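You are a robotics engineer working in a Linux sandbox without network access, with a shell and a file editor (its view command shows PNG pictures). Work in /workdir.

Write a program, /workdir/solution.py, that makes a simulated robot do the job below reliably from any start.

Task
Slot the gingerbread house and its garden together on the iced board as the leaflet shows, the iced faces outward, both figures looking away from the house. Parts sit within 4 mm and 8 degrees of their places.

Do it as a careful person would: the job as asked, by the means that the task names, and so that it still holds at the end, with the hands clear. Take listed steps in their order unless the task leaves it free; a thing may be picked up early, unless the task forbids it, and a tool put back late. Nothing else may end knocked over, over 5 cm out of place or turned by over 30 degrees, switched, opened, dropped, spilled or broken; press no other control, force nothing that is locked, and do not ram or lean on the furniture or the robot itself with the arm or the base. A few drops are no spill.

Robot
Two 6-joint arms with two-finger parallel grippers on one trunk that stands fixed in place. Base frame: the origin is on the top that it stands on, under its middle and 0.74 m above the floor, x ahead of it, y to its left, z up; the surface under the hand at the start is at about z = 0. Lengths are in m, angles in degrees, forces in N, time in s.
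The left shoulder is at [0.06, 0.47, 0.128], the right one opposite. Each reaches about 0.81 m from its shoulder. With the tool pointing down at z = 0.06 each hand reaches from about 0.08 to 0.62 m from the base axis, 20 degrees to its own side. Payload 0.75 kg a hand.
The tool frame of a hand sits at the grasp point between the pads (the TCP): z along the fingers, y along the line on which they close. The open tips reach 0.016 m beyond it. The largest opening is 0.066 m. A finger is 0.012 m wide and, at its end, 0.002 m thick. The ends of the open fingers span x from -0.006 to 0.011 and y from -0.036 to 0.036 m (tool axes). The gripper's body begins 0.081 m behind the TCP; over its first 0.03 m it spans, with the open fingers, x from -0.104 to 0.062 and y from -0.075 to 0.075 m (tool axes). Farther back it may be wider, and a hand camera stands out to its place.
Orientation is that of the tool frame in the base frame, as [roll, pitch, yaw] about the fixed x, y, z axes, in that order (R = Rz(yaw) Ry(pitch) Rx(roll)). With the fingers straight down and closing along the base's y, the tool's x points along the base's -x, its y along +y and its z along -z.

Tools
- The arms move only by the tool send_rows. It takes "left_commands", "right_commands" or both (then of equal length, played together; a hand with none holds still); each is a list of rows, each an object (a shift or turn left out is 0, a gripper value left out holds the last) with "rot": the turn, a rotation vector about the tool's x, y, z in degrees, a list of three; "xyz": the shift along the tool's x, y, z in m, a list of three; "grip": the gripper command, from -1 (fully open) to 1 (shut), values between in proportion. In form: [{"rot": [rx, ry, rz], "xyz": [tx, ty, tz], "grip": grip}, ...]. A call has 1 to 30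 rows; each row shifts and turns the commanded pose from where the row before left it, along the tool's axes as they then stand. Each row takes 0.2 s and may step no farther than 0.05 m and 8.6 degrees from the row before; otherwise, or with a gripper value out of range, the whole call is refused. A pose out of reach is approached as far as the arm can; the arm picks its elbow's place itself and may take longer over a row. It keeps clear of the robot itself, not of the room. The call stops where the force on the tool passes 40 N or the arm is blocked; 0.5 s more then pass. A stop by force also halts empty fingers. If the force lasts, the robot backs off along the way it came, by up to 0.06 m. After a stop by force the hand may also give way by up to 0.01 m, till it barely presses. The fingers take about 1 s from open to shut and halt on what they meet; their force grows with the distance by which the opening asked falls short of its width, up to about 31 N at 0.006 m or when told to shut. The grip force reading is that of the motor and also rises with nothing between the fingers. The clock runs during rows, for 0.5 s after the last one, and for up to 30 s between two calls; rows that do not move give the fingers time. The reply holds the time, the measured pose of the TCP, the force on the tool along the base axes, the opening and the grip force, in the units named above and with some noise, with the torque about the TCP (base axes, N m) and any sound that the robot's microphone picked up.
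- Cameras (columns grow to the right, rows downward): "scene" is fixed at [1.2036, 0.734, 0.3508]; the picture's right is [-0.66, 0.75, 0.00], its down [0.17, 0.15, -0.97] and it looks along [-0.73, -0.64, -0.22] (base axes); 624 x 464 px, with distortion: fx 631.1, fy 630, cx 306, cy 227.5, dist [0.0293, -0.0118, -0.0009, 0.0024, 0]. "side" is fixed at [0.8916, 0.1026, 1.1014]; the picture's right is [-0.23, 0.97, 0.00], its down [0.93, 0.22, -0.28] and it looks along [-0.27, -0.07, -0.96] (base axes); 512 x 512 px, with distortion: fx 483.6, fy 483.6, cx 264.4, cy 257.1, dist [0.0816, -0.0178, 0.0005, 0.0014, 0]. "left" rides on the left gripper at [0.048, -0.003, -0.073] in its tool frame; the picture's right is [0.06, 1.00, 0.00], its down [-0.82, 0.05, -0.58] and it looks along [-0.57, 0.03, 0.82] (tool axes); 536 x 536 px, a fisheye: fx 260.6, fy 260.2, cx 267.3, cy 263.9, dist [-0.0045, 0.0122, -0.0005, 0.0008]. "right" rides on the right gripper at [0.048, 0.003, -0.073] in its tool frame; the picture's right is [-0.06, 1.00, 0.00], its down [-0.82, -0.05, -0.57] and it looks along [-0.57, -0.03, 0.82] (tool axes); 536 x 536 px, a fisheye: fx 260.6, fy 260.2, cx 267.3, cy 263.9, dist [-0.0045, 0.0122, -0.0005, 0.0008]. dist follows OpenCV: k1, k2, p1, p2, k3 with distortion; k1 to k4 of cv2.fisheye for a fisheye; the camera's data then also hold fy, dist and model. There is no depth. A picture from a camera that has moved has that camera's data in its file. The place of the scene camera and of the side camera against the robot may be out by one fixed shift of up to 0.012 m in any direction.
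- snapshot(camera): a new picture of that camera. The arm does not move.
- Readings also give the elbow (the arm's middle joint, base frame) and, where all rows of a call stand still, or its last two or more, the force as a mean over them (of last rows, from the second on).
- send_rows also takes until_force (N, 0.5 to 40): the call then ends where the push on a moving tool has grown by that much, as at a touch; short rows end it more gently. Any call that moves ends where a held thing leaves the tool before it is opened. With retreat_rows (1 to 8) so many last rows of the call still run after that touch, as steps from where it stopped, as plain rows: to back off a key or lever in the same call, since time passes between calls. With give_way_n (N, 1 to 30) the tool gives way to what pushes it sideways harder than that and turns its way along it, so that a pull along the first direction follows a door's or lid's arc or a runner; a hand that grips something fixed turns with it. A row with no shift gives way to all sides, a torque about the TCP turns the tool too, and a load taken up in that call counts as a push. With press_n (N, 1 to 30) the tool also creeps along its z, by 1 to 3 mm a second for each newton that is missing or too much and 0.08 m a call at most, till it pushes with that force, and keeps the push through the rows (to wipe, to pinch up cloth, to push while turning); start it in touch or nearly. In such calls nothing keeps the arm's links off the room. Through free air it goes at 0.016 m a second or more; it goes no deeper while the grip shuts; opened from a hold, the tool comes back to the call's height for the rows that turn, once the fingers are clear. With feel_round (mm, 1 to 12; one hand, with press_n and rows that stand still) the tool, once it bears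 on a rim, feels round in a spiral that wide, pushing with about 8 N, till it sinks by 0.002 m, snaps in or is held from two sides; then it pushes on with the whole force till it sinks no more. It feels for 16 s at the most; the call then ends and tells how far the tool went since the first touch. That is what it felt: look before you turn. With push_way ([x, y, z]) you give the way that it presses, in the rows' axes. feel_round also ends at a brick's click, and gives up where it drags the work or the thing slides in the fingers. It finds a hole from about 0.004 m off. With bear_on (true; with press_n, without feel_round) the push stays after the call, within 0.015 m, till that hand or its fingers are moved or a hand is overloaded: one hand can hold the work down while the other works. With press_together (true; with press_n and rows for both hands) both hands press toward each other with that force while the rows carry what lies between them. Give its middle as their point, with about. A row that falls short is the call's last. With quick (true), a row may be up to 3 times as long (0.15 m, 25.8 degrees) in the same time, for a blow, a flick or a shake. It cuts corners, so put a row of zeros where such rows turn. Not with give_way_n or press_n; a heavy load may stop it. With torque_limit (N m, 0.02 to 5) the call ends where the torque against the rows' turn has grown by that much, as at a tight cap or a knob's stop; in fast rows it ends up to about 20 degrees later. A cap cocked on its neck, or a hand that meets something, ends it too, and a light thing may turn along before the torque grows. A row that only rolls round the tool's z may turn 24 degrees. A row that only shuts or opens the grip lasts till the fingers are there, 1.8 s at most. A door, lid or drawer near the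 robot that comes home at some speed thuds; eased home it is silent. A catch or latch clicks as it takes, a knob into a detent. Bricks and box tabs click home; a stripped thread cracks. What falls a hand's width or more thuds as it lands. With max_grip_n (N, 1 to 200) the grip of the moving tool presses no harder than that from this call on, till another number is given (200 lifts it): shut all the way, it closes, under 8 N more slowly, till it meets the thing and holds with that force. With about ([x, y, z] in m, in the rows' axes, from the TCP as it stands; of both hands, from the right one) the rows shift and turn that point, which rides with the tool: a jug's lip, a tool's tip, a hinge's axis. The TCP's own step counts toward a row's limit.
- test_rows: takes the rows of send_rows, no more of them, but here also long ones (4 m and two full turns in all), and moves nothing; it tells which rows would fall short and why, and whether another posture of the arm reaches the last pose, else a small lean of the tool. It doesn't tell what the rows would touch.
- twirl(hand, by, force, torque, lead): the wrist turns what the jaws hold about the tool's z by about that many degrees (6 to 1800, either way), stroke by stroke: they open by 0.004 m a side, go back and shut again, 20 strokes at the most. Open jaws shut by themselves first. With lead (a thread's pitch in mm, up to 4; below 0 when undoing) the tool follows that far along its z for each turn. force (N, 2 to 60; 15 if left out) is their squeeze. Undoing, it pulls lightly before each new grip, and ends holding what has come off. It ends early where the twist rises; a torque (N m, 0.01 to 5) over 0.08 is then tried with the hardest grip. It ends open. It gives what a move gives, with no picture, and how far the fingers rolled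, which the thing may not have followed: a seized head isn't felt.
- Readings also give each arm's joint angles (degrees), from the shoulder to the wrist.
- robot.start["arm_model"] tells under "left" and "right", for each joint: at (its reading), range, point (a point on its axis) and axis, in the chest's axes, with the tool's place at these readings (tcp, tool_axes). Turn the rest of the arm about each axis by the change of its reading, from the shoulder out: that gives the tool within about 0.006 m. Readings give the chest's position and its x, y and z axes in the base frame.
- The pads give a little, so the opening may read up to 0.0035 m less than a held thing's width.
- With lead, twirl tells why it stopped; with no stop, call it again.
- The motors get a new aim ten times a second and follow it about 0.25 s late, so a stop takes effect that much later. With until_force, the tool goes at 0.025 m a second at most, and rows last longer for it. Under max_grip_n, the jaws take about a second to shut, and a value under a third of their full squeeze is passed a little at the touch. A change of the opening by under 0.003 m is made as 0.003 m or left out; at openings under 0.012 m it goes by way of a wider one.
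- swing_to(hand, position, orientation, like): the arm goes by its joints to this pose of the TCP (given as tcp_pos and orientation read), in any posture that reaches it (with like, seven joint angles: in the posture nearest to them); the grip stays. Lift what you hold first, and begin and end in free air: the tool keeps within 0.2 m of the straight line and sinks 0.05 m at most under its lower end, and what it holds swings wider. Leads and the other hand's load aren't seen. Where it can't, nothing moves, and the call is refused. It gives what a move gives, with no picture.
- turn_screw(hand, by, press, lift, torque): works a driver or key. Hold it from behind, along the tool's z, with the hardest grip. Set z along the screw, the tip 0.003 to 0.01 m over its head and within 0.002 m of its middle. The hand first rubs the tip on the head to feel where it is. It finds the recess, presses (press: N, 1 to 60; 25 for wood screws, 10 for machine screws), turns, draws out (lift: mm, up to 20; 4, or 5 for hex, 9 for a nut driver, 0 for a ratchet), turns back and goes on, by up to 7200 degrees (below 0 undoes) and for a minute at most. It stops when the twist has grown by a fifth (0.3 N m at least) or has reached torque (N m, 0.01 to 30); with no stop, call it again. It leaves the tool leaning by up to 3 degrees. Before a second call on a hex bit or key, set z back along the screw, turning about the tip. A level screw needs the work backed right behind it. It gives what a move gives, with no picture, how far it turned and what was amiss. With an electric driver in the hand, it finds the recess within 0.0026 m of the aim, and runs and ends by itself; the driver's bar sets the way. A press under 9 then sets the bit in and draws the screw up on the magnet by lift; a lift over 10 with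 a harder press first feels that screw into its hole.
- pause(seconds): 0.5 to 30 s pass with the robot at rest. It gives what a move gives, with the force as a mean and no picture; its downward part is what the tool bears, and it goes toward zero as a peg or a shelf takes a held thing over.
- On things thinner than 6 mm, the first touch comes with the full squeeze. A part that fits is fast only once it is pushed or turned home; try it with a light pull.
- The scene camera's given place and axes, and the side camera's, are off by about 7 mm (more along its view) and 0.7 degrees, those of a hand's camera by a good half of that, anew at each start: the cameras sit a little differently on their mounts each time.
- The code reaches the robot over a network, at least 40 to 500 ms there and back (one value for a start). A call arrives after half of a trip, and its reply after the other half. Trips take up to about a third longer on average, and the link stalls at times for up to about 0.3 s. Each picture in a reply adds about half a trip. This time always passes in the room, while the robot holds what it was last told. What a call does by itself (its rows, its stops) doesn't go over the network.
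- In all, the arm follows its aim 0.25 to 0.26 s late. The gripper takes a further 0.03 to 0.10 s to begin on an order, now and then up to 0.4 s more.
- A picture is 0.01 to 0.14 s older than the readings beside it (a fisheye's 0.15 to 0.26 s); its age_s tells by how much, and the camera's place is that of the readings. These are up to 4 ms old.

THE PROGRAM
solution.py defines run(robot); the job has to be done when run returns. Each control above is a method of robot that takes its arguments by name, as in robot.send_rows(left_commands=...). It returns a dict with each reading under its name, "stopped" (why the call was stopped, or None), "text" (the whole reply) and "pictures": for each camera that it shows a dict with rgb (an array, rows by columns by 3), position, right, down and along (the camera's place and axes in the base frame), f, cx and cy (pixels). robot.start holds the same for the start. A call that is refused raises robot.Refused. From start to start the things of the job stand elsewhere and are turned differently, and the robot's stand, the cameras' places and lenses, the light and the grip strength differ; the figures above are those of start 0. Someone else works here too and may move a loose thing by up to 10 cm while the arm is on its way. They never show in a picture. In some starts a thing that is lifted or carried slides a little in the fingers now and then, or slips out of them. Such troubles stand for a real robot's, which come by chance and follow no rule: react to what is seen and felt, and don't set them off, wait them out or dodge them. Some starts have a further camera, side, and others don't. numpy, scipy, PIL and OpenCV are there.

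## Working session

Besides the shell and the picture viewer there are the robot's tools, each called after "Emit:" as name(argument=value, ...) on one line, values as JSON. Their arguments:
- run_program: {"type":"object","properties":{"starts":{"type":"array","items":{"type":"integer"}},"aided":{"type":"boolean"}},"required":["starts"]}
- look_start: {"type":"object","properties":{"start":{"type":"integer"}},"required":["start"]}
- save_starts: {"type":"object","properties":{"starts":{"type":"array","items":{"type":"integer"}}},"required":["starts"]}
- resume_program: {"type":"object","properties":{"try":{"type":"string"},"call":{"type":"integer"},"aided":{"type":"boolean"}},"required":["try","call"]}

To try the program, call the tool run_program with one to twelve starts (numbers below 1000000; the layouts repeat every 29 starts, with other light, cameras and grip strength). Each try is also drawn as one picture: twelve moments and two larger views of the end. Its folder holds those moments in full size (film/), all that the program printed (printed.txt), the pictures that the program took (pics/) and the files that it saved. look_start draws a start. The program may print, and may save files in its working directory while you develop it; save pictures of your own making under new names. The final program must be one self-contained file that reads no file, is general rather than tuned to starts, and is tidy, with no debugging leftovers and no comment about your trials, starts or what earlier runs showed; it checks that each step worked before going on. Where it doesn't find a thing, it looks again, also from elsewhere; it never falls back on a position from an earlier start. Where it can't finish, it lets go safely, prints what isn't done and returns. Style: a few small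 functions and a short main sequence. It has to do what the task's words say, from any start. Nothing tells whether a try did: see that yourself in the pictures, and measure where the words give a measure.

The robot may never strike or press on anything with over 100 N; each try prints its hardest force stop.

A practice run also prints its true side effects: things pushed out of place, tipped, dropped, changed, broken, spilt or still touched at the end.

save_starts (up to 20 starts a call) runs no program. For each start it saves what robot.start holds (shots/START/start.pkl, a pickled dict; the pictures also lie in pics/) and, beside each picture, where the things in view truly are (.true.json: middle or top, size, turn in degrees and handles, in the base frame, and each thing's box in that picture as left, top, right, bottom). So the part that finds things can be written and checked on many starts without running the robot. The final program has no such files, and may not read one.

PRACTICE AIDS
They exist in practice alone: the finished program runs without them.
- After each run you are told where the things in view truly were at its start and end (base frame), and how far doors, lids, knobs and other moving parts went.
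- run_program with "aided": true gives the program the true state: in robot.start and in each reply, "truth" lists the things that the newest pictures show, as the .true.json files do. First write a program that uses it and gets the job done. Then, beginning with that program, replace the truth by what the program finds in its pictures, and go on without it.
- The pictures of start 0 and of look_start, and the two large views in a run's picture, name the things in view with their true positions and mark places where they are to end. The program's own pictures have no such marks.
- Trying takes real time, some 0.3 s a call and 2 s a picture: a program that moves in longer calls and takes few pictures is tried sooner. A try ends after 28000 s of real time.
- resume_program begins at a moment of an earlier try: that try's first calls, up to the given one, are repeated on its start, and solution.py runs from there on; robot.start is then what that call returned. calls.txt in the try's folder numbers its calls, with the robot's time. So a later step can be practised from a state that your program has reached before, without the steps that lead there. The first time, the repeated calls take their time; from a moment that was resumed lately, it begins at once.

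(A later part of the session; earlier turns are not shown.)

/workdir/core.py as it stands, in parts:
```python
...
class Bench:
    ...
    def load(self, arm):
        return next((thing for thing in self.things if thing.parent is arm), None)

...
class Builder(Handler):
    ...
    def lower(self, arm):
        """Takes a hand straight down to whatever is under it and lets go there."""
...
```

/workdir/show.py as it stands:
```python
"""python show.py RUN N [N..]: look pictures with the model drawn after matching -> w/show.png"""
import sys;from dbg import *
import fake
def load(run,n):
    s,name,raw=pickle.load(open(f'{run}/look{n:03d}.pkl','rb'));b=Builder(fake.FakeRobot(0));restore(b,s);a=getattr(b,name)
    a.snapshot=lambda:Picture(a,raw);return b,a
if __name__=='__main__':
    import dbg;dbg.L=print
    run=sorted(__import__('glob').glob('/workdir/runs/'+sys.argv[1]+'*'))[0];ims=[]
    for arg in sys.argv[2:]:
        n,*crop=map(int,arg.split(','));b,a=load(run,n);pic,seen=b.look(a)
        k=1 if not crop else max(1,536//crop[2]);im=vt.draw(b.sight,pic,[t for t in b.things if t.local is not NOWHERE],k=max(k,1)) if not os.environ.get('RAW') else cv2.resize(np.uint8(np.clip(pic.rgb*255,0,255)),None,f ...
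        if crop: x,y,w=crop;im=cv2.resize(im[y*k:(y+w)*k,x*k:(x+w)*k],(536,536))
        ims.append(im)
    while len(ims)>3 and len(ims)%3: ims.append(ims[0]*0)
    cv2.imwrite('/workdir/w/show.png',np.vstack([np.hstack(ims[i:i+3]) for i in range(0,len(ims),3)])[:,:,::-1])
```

View /workdir/w/a.png

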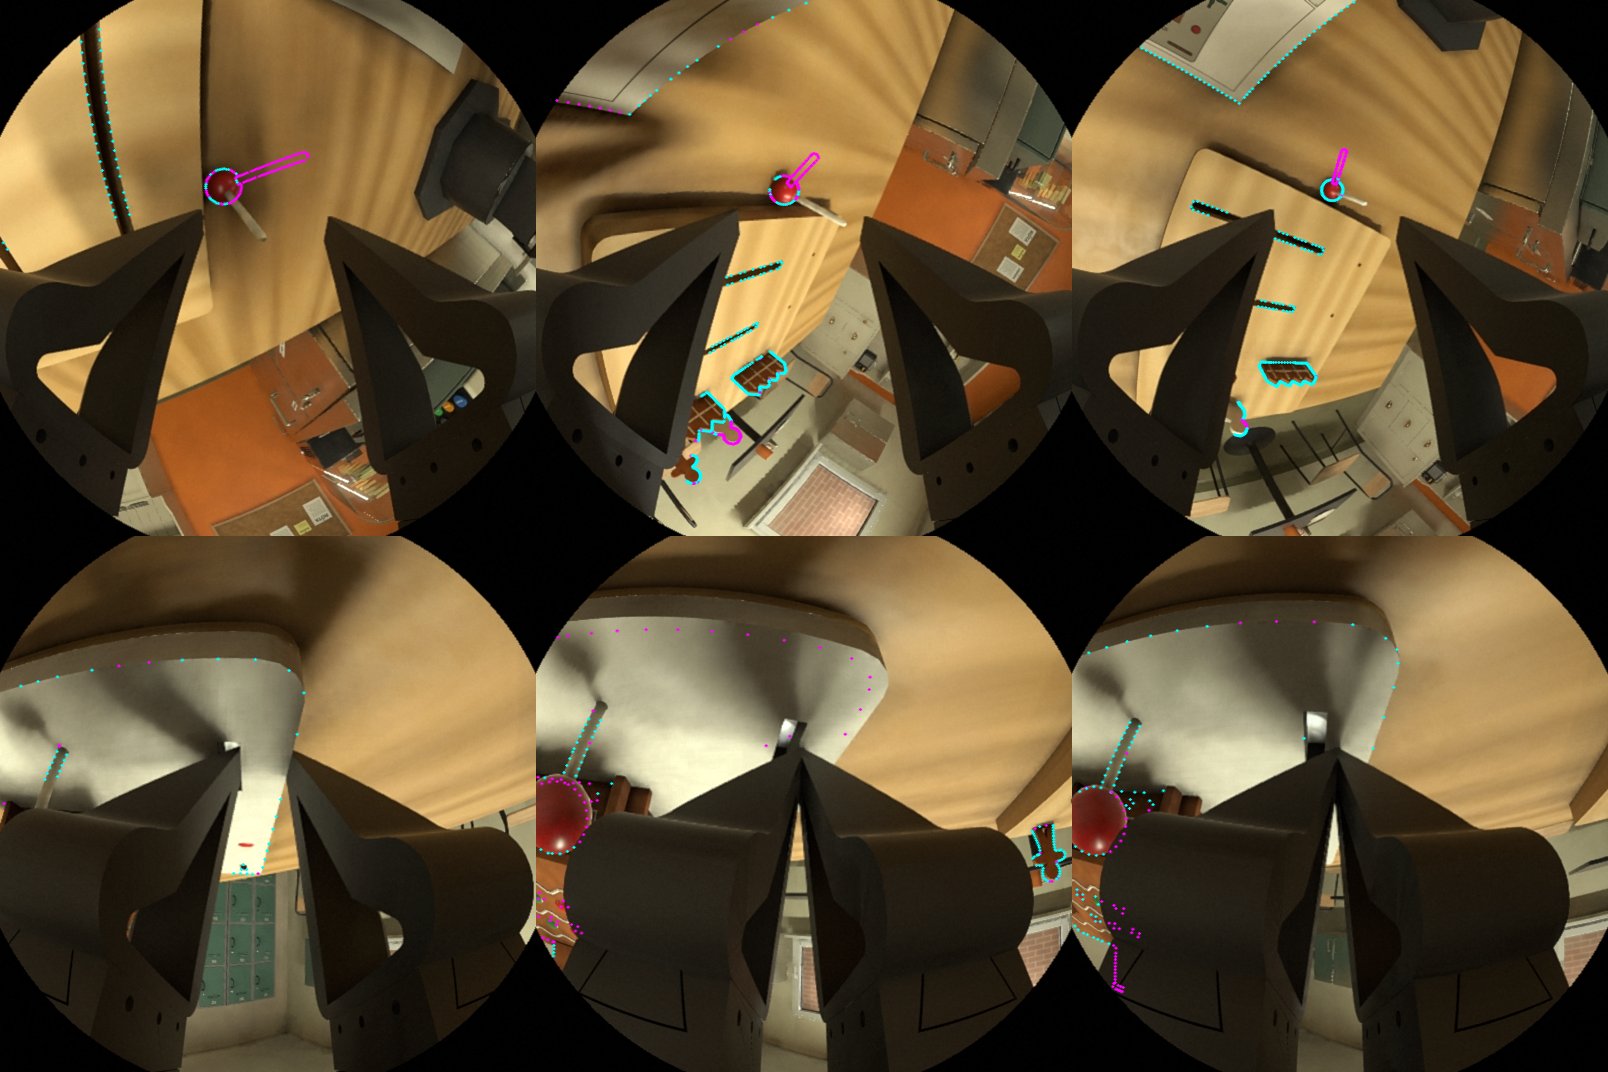

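View /workdir/w/show.png

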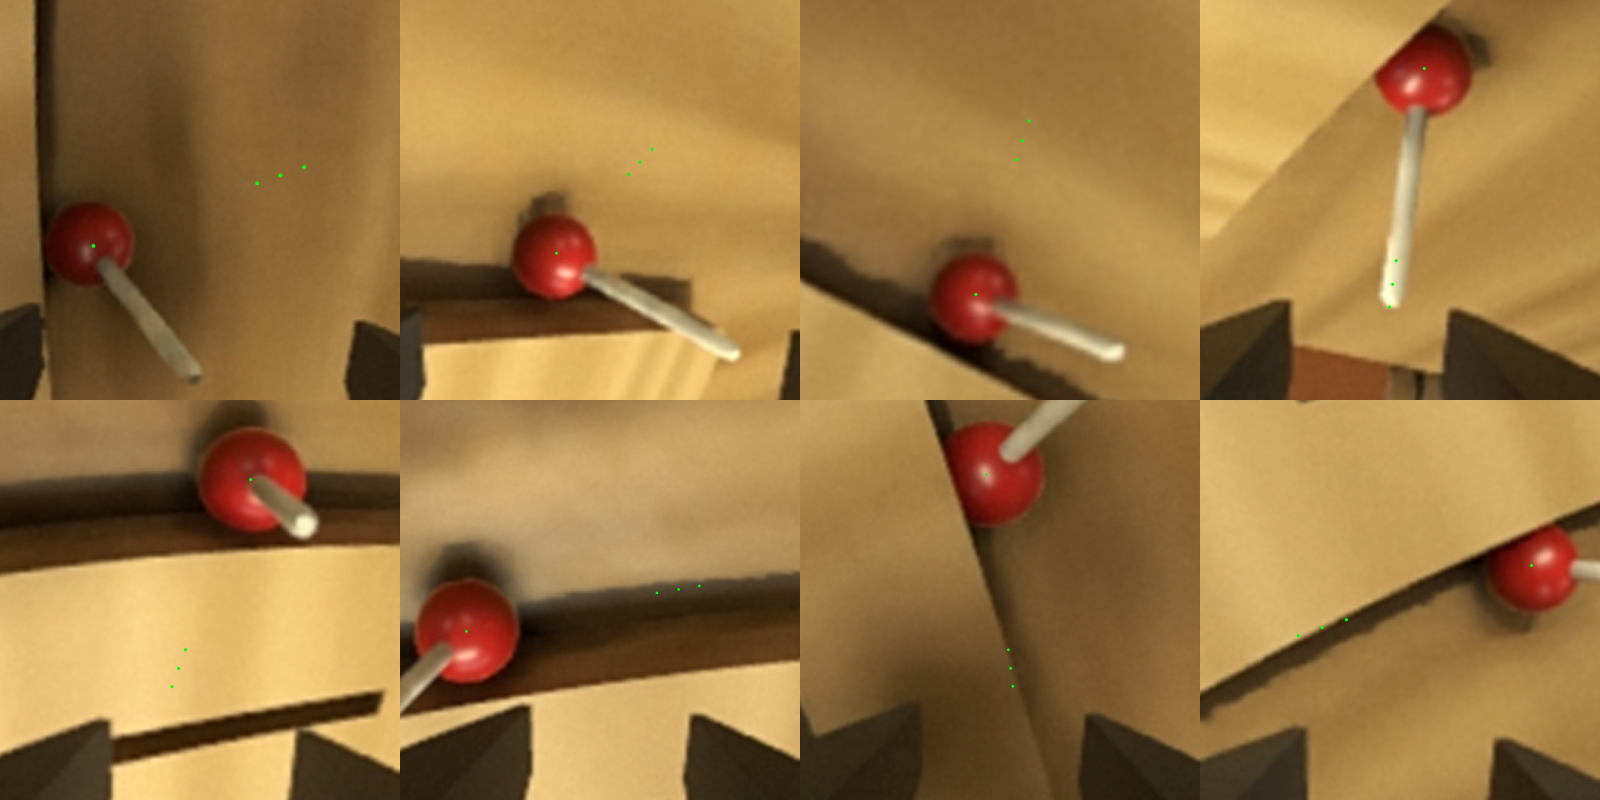

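```bash
cd /workdir && grep -c 'FIND leaflet' runs/03[45]*/log.txt | grep -v ':0'; grep -h 'FIND leaflet' runs/03[45]*/log.txt | cut -c1-80; awk '/FIND leaflet/{exit} /look/' runs/035_start68/log.txt | grep -E 'leafl' | sed -E 's/ !?(board|lrack|rrack|chimne|lollip|wall|door|roof|window)[^ ]*//g' | tr '\n' ';' | tr -s ' ' | cut -c1-2500
```

```text
runs/034_start43/log.txt:1
runs/034_start46/log.txt:1
runs/035_start68/log.txt:3
FIND leaflet True [272.1  42.2   3.1] y [-1.0, -0.08, 0.0] z [0.0, 0.01, 1.0] on
FIND leaflet True [280.3  -9.1   4.3] y [-1.0, -0.06, -0.0] z [-0.0, -0.01, 1.0]
FIND leaflet True [310.3  37.9  -0. ] y [-0.98, 0.18, -0.0] z [-0.0, -0.0, 1.0] 
FIND leaflet True [325.4 196.3   0.4] y [-0.99, 0.13, -0.0] z [-0.0, 0.0, 1.0] o
FIND leaflet True [295.  121.2   0.3] y [-0.98, 0.2, 0.0] z [0.0, 0.0, 1.0] on N
```

```bash
cd /workdir && grep -E 'leafl' runs/035_start68/log.txt | sed -E 's/ !?(board|lrack|rrack|chimne|lollip|wall|door|roof|window|lower|upper)[^ ]*//g; s/leafle://; s/look //; s/MISS leaflet /M/' | cut -c1-60| tr '\n' ';' | tr -s ' ' | cut -c1-3500; python - <<'E'
import json,glob
for f in glob.glob('/workdir/shots/10/**/*side.true.json',recursive=True)[:1]:
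    d=json.load(open(f))
    for t in (d if isinstance(d,list) else d.get('things',d)):
        if 'leaf' in str(t).lower(): print(t)
E
```

```text
FIND leaflet True [310.3 37.9 -0. ] y [-0.98, 0.18, -0.0] ;SURVEY [('board', [545.0, 24.0, 18.0], 72), ('leaflet', [310; 18 l !40/64; 19 l 69/83; 20 l 64/118 MISS 1; 21 r 81/37; 22 r !50/26; 23 r !47/70; 24 r !49/77; 25 r !48/75; 26 r !47/97; 29 l 59/42; 31 l 85/28; 33 l 78/33; 37 l !29/94 M1; 38 r !38/50 M1; 39 l !29/94 M2; 40 r !41/39 M2; 41 l !30/93 M2; 42 r 83/37; 44 r !68/16; 45 l !18/82 M1; 46 r 100/26; 47 l !16/84 M1; 48 r !92/14 M1; 49 l !14/114 M2; 50 r 100/27; 51 r !20/150 M1; 52 r !22/57 M2; 53 l g:98/211 M2; 54 r 78/84 g:89/29; 56 r 88/62 g:100/21; 58 r 88/68 g:100/35; 59 r !10/127 M1; 60 r M1; 61 l 50/130; 62 r 83/60; 63 l 50/131; 64 r 93/43; 65 l 51/130; 66 r 74/74; 67 r 64/34; 68 r 80/25; 69 r 90/22; 76 l 76/26; 77 l 90/30; 78 l 81/33; 79 l 74/47; 80 l 80/55; 83 r !3/53 M1; 84 l !3/61 M2; 85 r !3/53 M3; 86 l !19/98 M4; 87 r !0/53 M5; 88 l !16/89 M6; 89 r !3/54 M7; 90 l !23/107 M8; 91 r !3/55 M9; 92 l !25/139 M10; 93 l !15/115 M11; 94 l !3/128 M12;FIND leaflet True [325.4 196.3 0.4] y [-0.99, 0.13, -0.0] ; 97 r 64/31; 98 r 67/43; 99 r 85/49; 100 r 85/56; 102 l !48/94; 103 r 58/125; 105 r 59/132; 107 r 58/134; 109 r 58/134 MISS gable 1; 111 r 62/125 MISS gable 1; 113 l !33/27; 114 l !5/18; 115 l !0/21; 116 l !0/23 MISS 1; 117 l !0/28 MISS 1; 124 l 80/41 MISS 1; 125 l 77/35 MISS 1; 126 l !50/22 MISS 1; 127 l !55/20 MISS 1; 128 l !57/21 MISS 1; 129 l !55/20 MISS 1; 130 l 91/23 MISS 1; 133 r !24/29 MISS 1; 135 r !25/28 MISS 1; 137 r !21/28 MISS 1; 139 l 100/27 MISS 1; 140 l !52/21 MISS 1; 141 l 73/23 MISS 1; 142 l 62/27 MISS 1; 143 l 77/31 MISS 1; 144 l 70/31 MISS 1; 145 l 71/39 MISS 1; 146 r 76/50 MISS 1; 147 r 62/32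 MISS 1; 148 r 70/30 MISS 1; 149 r 72/29 MISS 1; 150 r 79/34 MISS 1; 153 l 73/112 :96/124 MISS 1; 154 r 71/32 :92/42 MISS 1; 155 l 73/114 :100/86 MISS 1; 156 r 58/31 :90/43 MISS 1; 157 l 75/112 :98/154 MISS 1; 158 r 75/49 :97/74 MISS 1; 193 l !41/89 :98/156 MISS 1; 194 r !0/88 :100/28 M1 MISS 1; 195 l !27/65 :96/101 M2 MISS 1; 196 r !0/64 :91/34 M3 MISS 1; 197 l !1/56 :95/123 M4 MISS 1; 198 r !0/85 :97/44 M5 MISS 1; 199 l !1/137 M6 MISS 1; 200 l !5/77 M7 MISS 1;FIND leaflet True [295. 121.2 0.3] y [-0.98, 0.2, 0.0] z ; 209 l 100/49 MISS 1; 210 l 67/34 MISS 1; 211 l 100/17 MISS 2; 216 l 95/134; 217 l 94/95 MISS 1; 218 l 60/48 MISS 1; 219 l 88/95 MISS 1; 220 l 100/24; 223 l !100/12; 224 l 82/192; 225 r 93/30; 226 l !37/72; 227 r 92/27; 228 l !47/67; 229 r 96/27; 230 l 50/73; 232 l !47/21 MISS 1; 233 l 100/47 MISS 1; 235 l 100/32 MISS 1; 236 l 100/43 MISS 2; 237 l 77/27; 239 l 100/56; 240 l 93/150; 246 l 100/28; 247 l 76/59 MISS 1; 248 l 100/16 MISS 2; 250 l !100/14 MISS 3; 251 l !59/22; 252 l 100/77; 253 l 100/54; 256 l 100/97; 257 l 69/99; 258 l 92/77; 260 l !32/28; 261 l 93/62; 262 l 100/69; 263 l 96/26; 266 l 100/17 MISS 3; 267 l 69/134 MISS 4; 268 l 74/142 MISS 5; 269 l !50/22 MISS 6; 270 l !81/16 MISS 7; 271 l 75/144 MISS 8; 272 l 77/153; 273 l 88/109; 278 l 55/38; 279 l 70/37; 280 l 100/49; 281 l 100/17; 282 l 80/20; 289 l 100/27; 290 l 100/16; 291 l 100/74; 292 l 100/76; 293 l 100/87; 296 r 100/99 snowma:89/66; 298 r 100/96; 300 r 98/74 snowma:95/40; 304 r 97/74 man:94/84; 305 l 100/99 man:93/30; 306 r 100/73 man:91/83; 307 l 94/56 man:92/28; 308 r 100/73 man:97/87; 309 l 96/77 man:89/64; 310 l 86/67; 312 l 90/41; 313 l 100/27; 314 l 90/21 man:97/97; 315 l 85/21 man:96/97; 316 l 92/25; 317 l 75/29; 320 r 100/59 man:94/105; 321 l 100/95 man:100/25; 322 r 100/60 man:100/34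; 323 l 100/73 man:100/26; 324 r 100/60
```

```bash
cd /workdir && ls shots/10 shots/10/pics; python - <<'E'
import json,glob
for f in glob.glob('/workdir/shots/10/**/*.true.json',recursive=True):
    d=json.load(open(f));print(f,str(d)[:300])
    break
E
python show.py 035_start68 3 4 10 11 83 84 216 224 240 | cut -c1-100
```

```text
shots/10:
pics
start.pkl

shots/10/pics:
000_left.json
000_left.png
000_left.true.json
000_right.json
000_right.png
000_right.true.json
000_scene.json
000_scene.png
000_scene.true.json
000_side.json
000_side.png
000_side.true.json
/workdir/shots/10/pics/000_side.true.json {'time_s': 0.0, 'things': [{'name': 'iced house board', 'centre': [0.547, 0.022, 0.009], 'size': [0.28, 0.22, 0.018], 'yaw': 72.0, 'tilt': 0, 'foot_top_z': [0.0, 0.018], 'box': [191, 221, 329, 338]}, {'name': 'chocolate door', 'centre': [0.583, -0.215, 0.035], 'size': [0.024, 0.006, 0.05], 'yaw': 87
   look 0 l board:97/254 lrack:94/70
   look 0 l board:100/223 lrack:72/316
   look 0 r board:97/255 lrack:92/379 rrack:94/354 chimne:78/160
   look 0 r board:96/200 lrack:70/27 rrack:92/344
   look 0 r board:93/59 !leafle:3/53 lrack:100/68 roof:98/219 lollip:77/122 lollip:71/56 MISS leafle
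   look 0 l board:71/273 !leafle:3/61 rrack:96/119 roof:95/42 MISS leaflet 1
   look 0 l board:88/43 leafle:95/134 lrack:93/247 rrack:84/25 lollip:68/73 !lollip:21/23
   look 0 l leafle:82/192 !lollip:37/81 lollip:98/80
   look 0 l board:90/270 leafle:93/150 lrack:100/121 !lollip:32/84 !lollip:58/17
```

View /workdir/w/show.png

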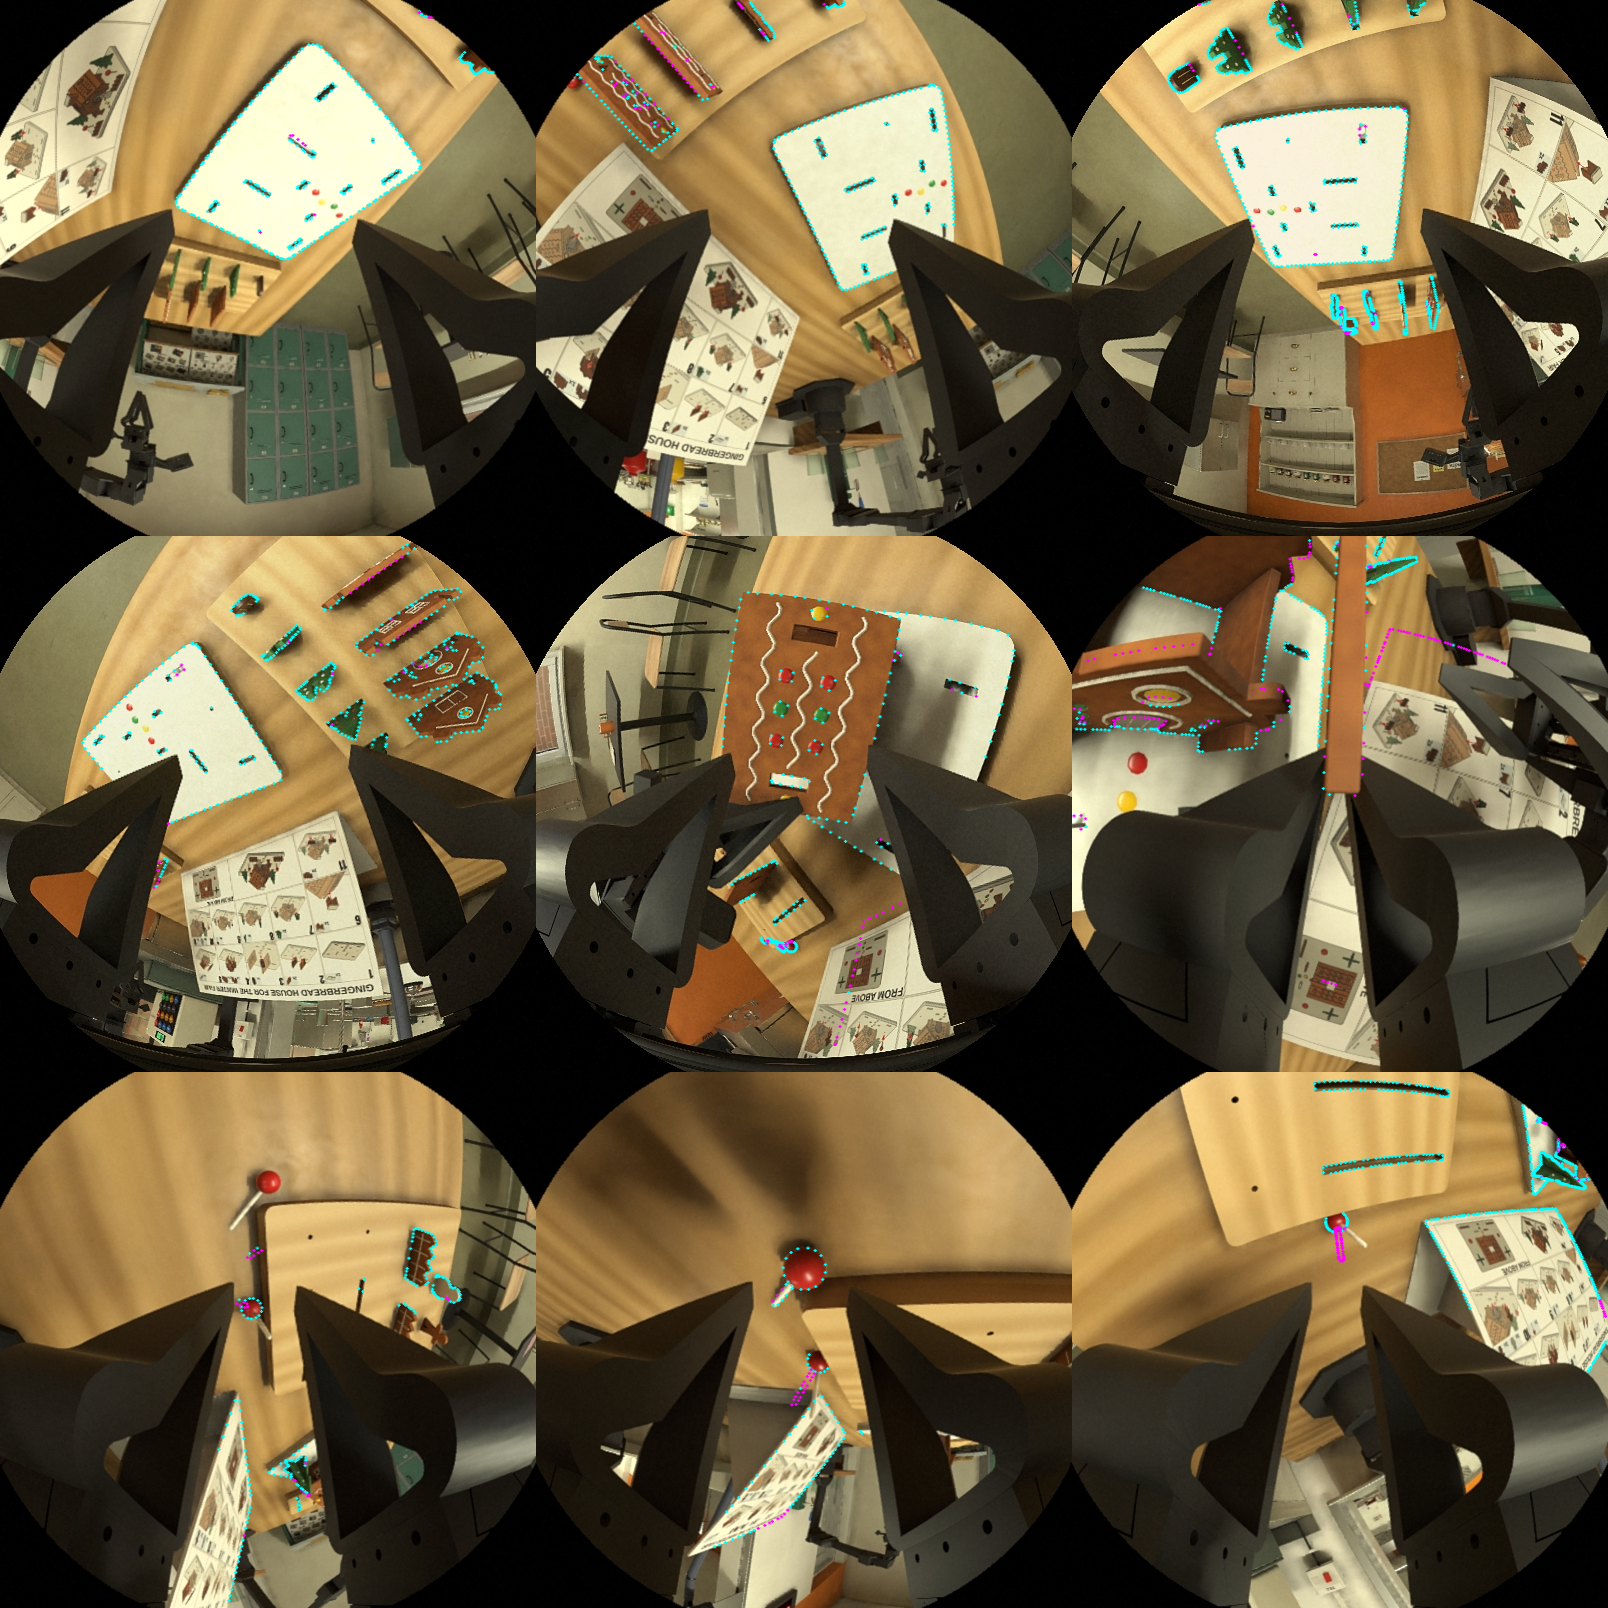

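```bash
cd /workdir && ls && wc -l src/*
```

```text
__pycache__
an10.py
an15.py
an15b.py
an16.py
an16b.py
an20.py
an8.py
build.sh
cal0.py
core.py
dbg.py
dev.py
ed.py
ef.py
fake.py
fk.sh
lg.sh
pics
plot.py
rs.py
runs
shots
show.py
showh.py
showt.py
sol_dev.py
sol_house.py
sol_res.py
sol_tab.py
solution.py
src
st.py
start0
t1.py
t10.py
t11.py
t12.py
t13.py
t14.py
t15.py
t16.py
t17.py
t18.py
t19.py
t2.py
t20.py
t21.py
t22.py
t23.py
t24.py
t25.py
t26.py
t27.py
t28.py
t29.py
t3.py
t30.py
t31.py
t32.py
t33.py
t34.py
t35.py
t36.py
t37.py
t38.py
t39.py
t4.py
t40.py
t41.py
t42.py
t5.py
t6.py
t7.py
t8.py
t9.py
tr.py
vt.py
w
   190 src/p1_math.py
   198 src/p2_kit.py
   177 src/p3_belief.py
   306 src/p4_vision.py
   390 src/p5_plan.py
   142 src/p6_arm.py
   256 src/p7_job.py
   484 src/p8_work.py
    29 src/p9_main.py
  2172 total
```

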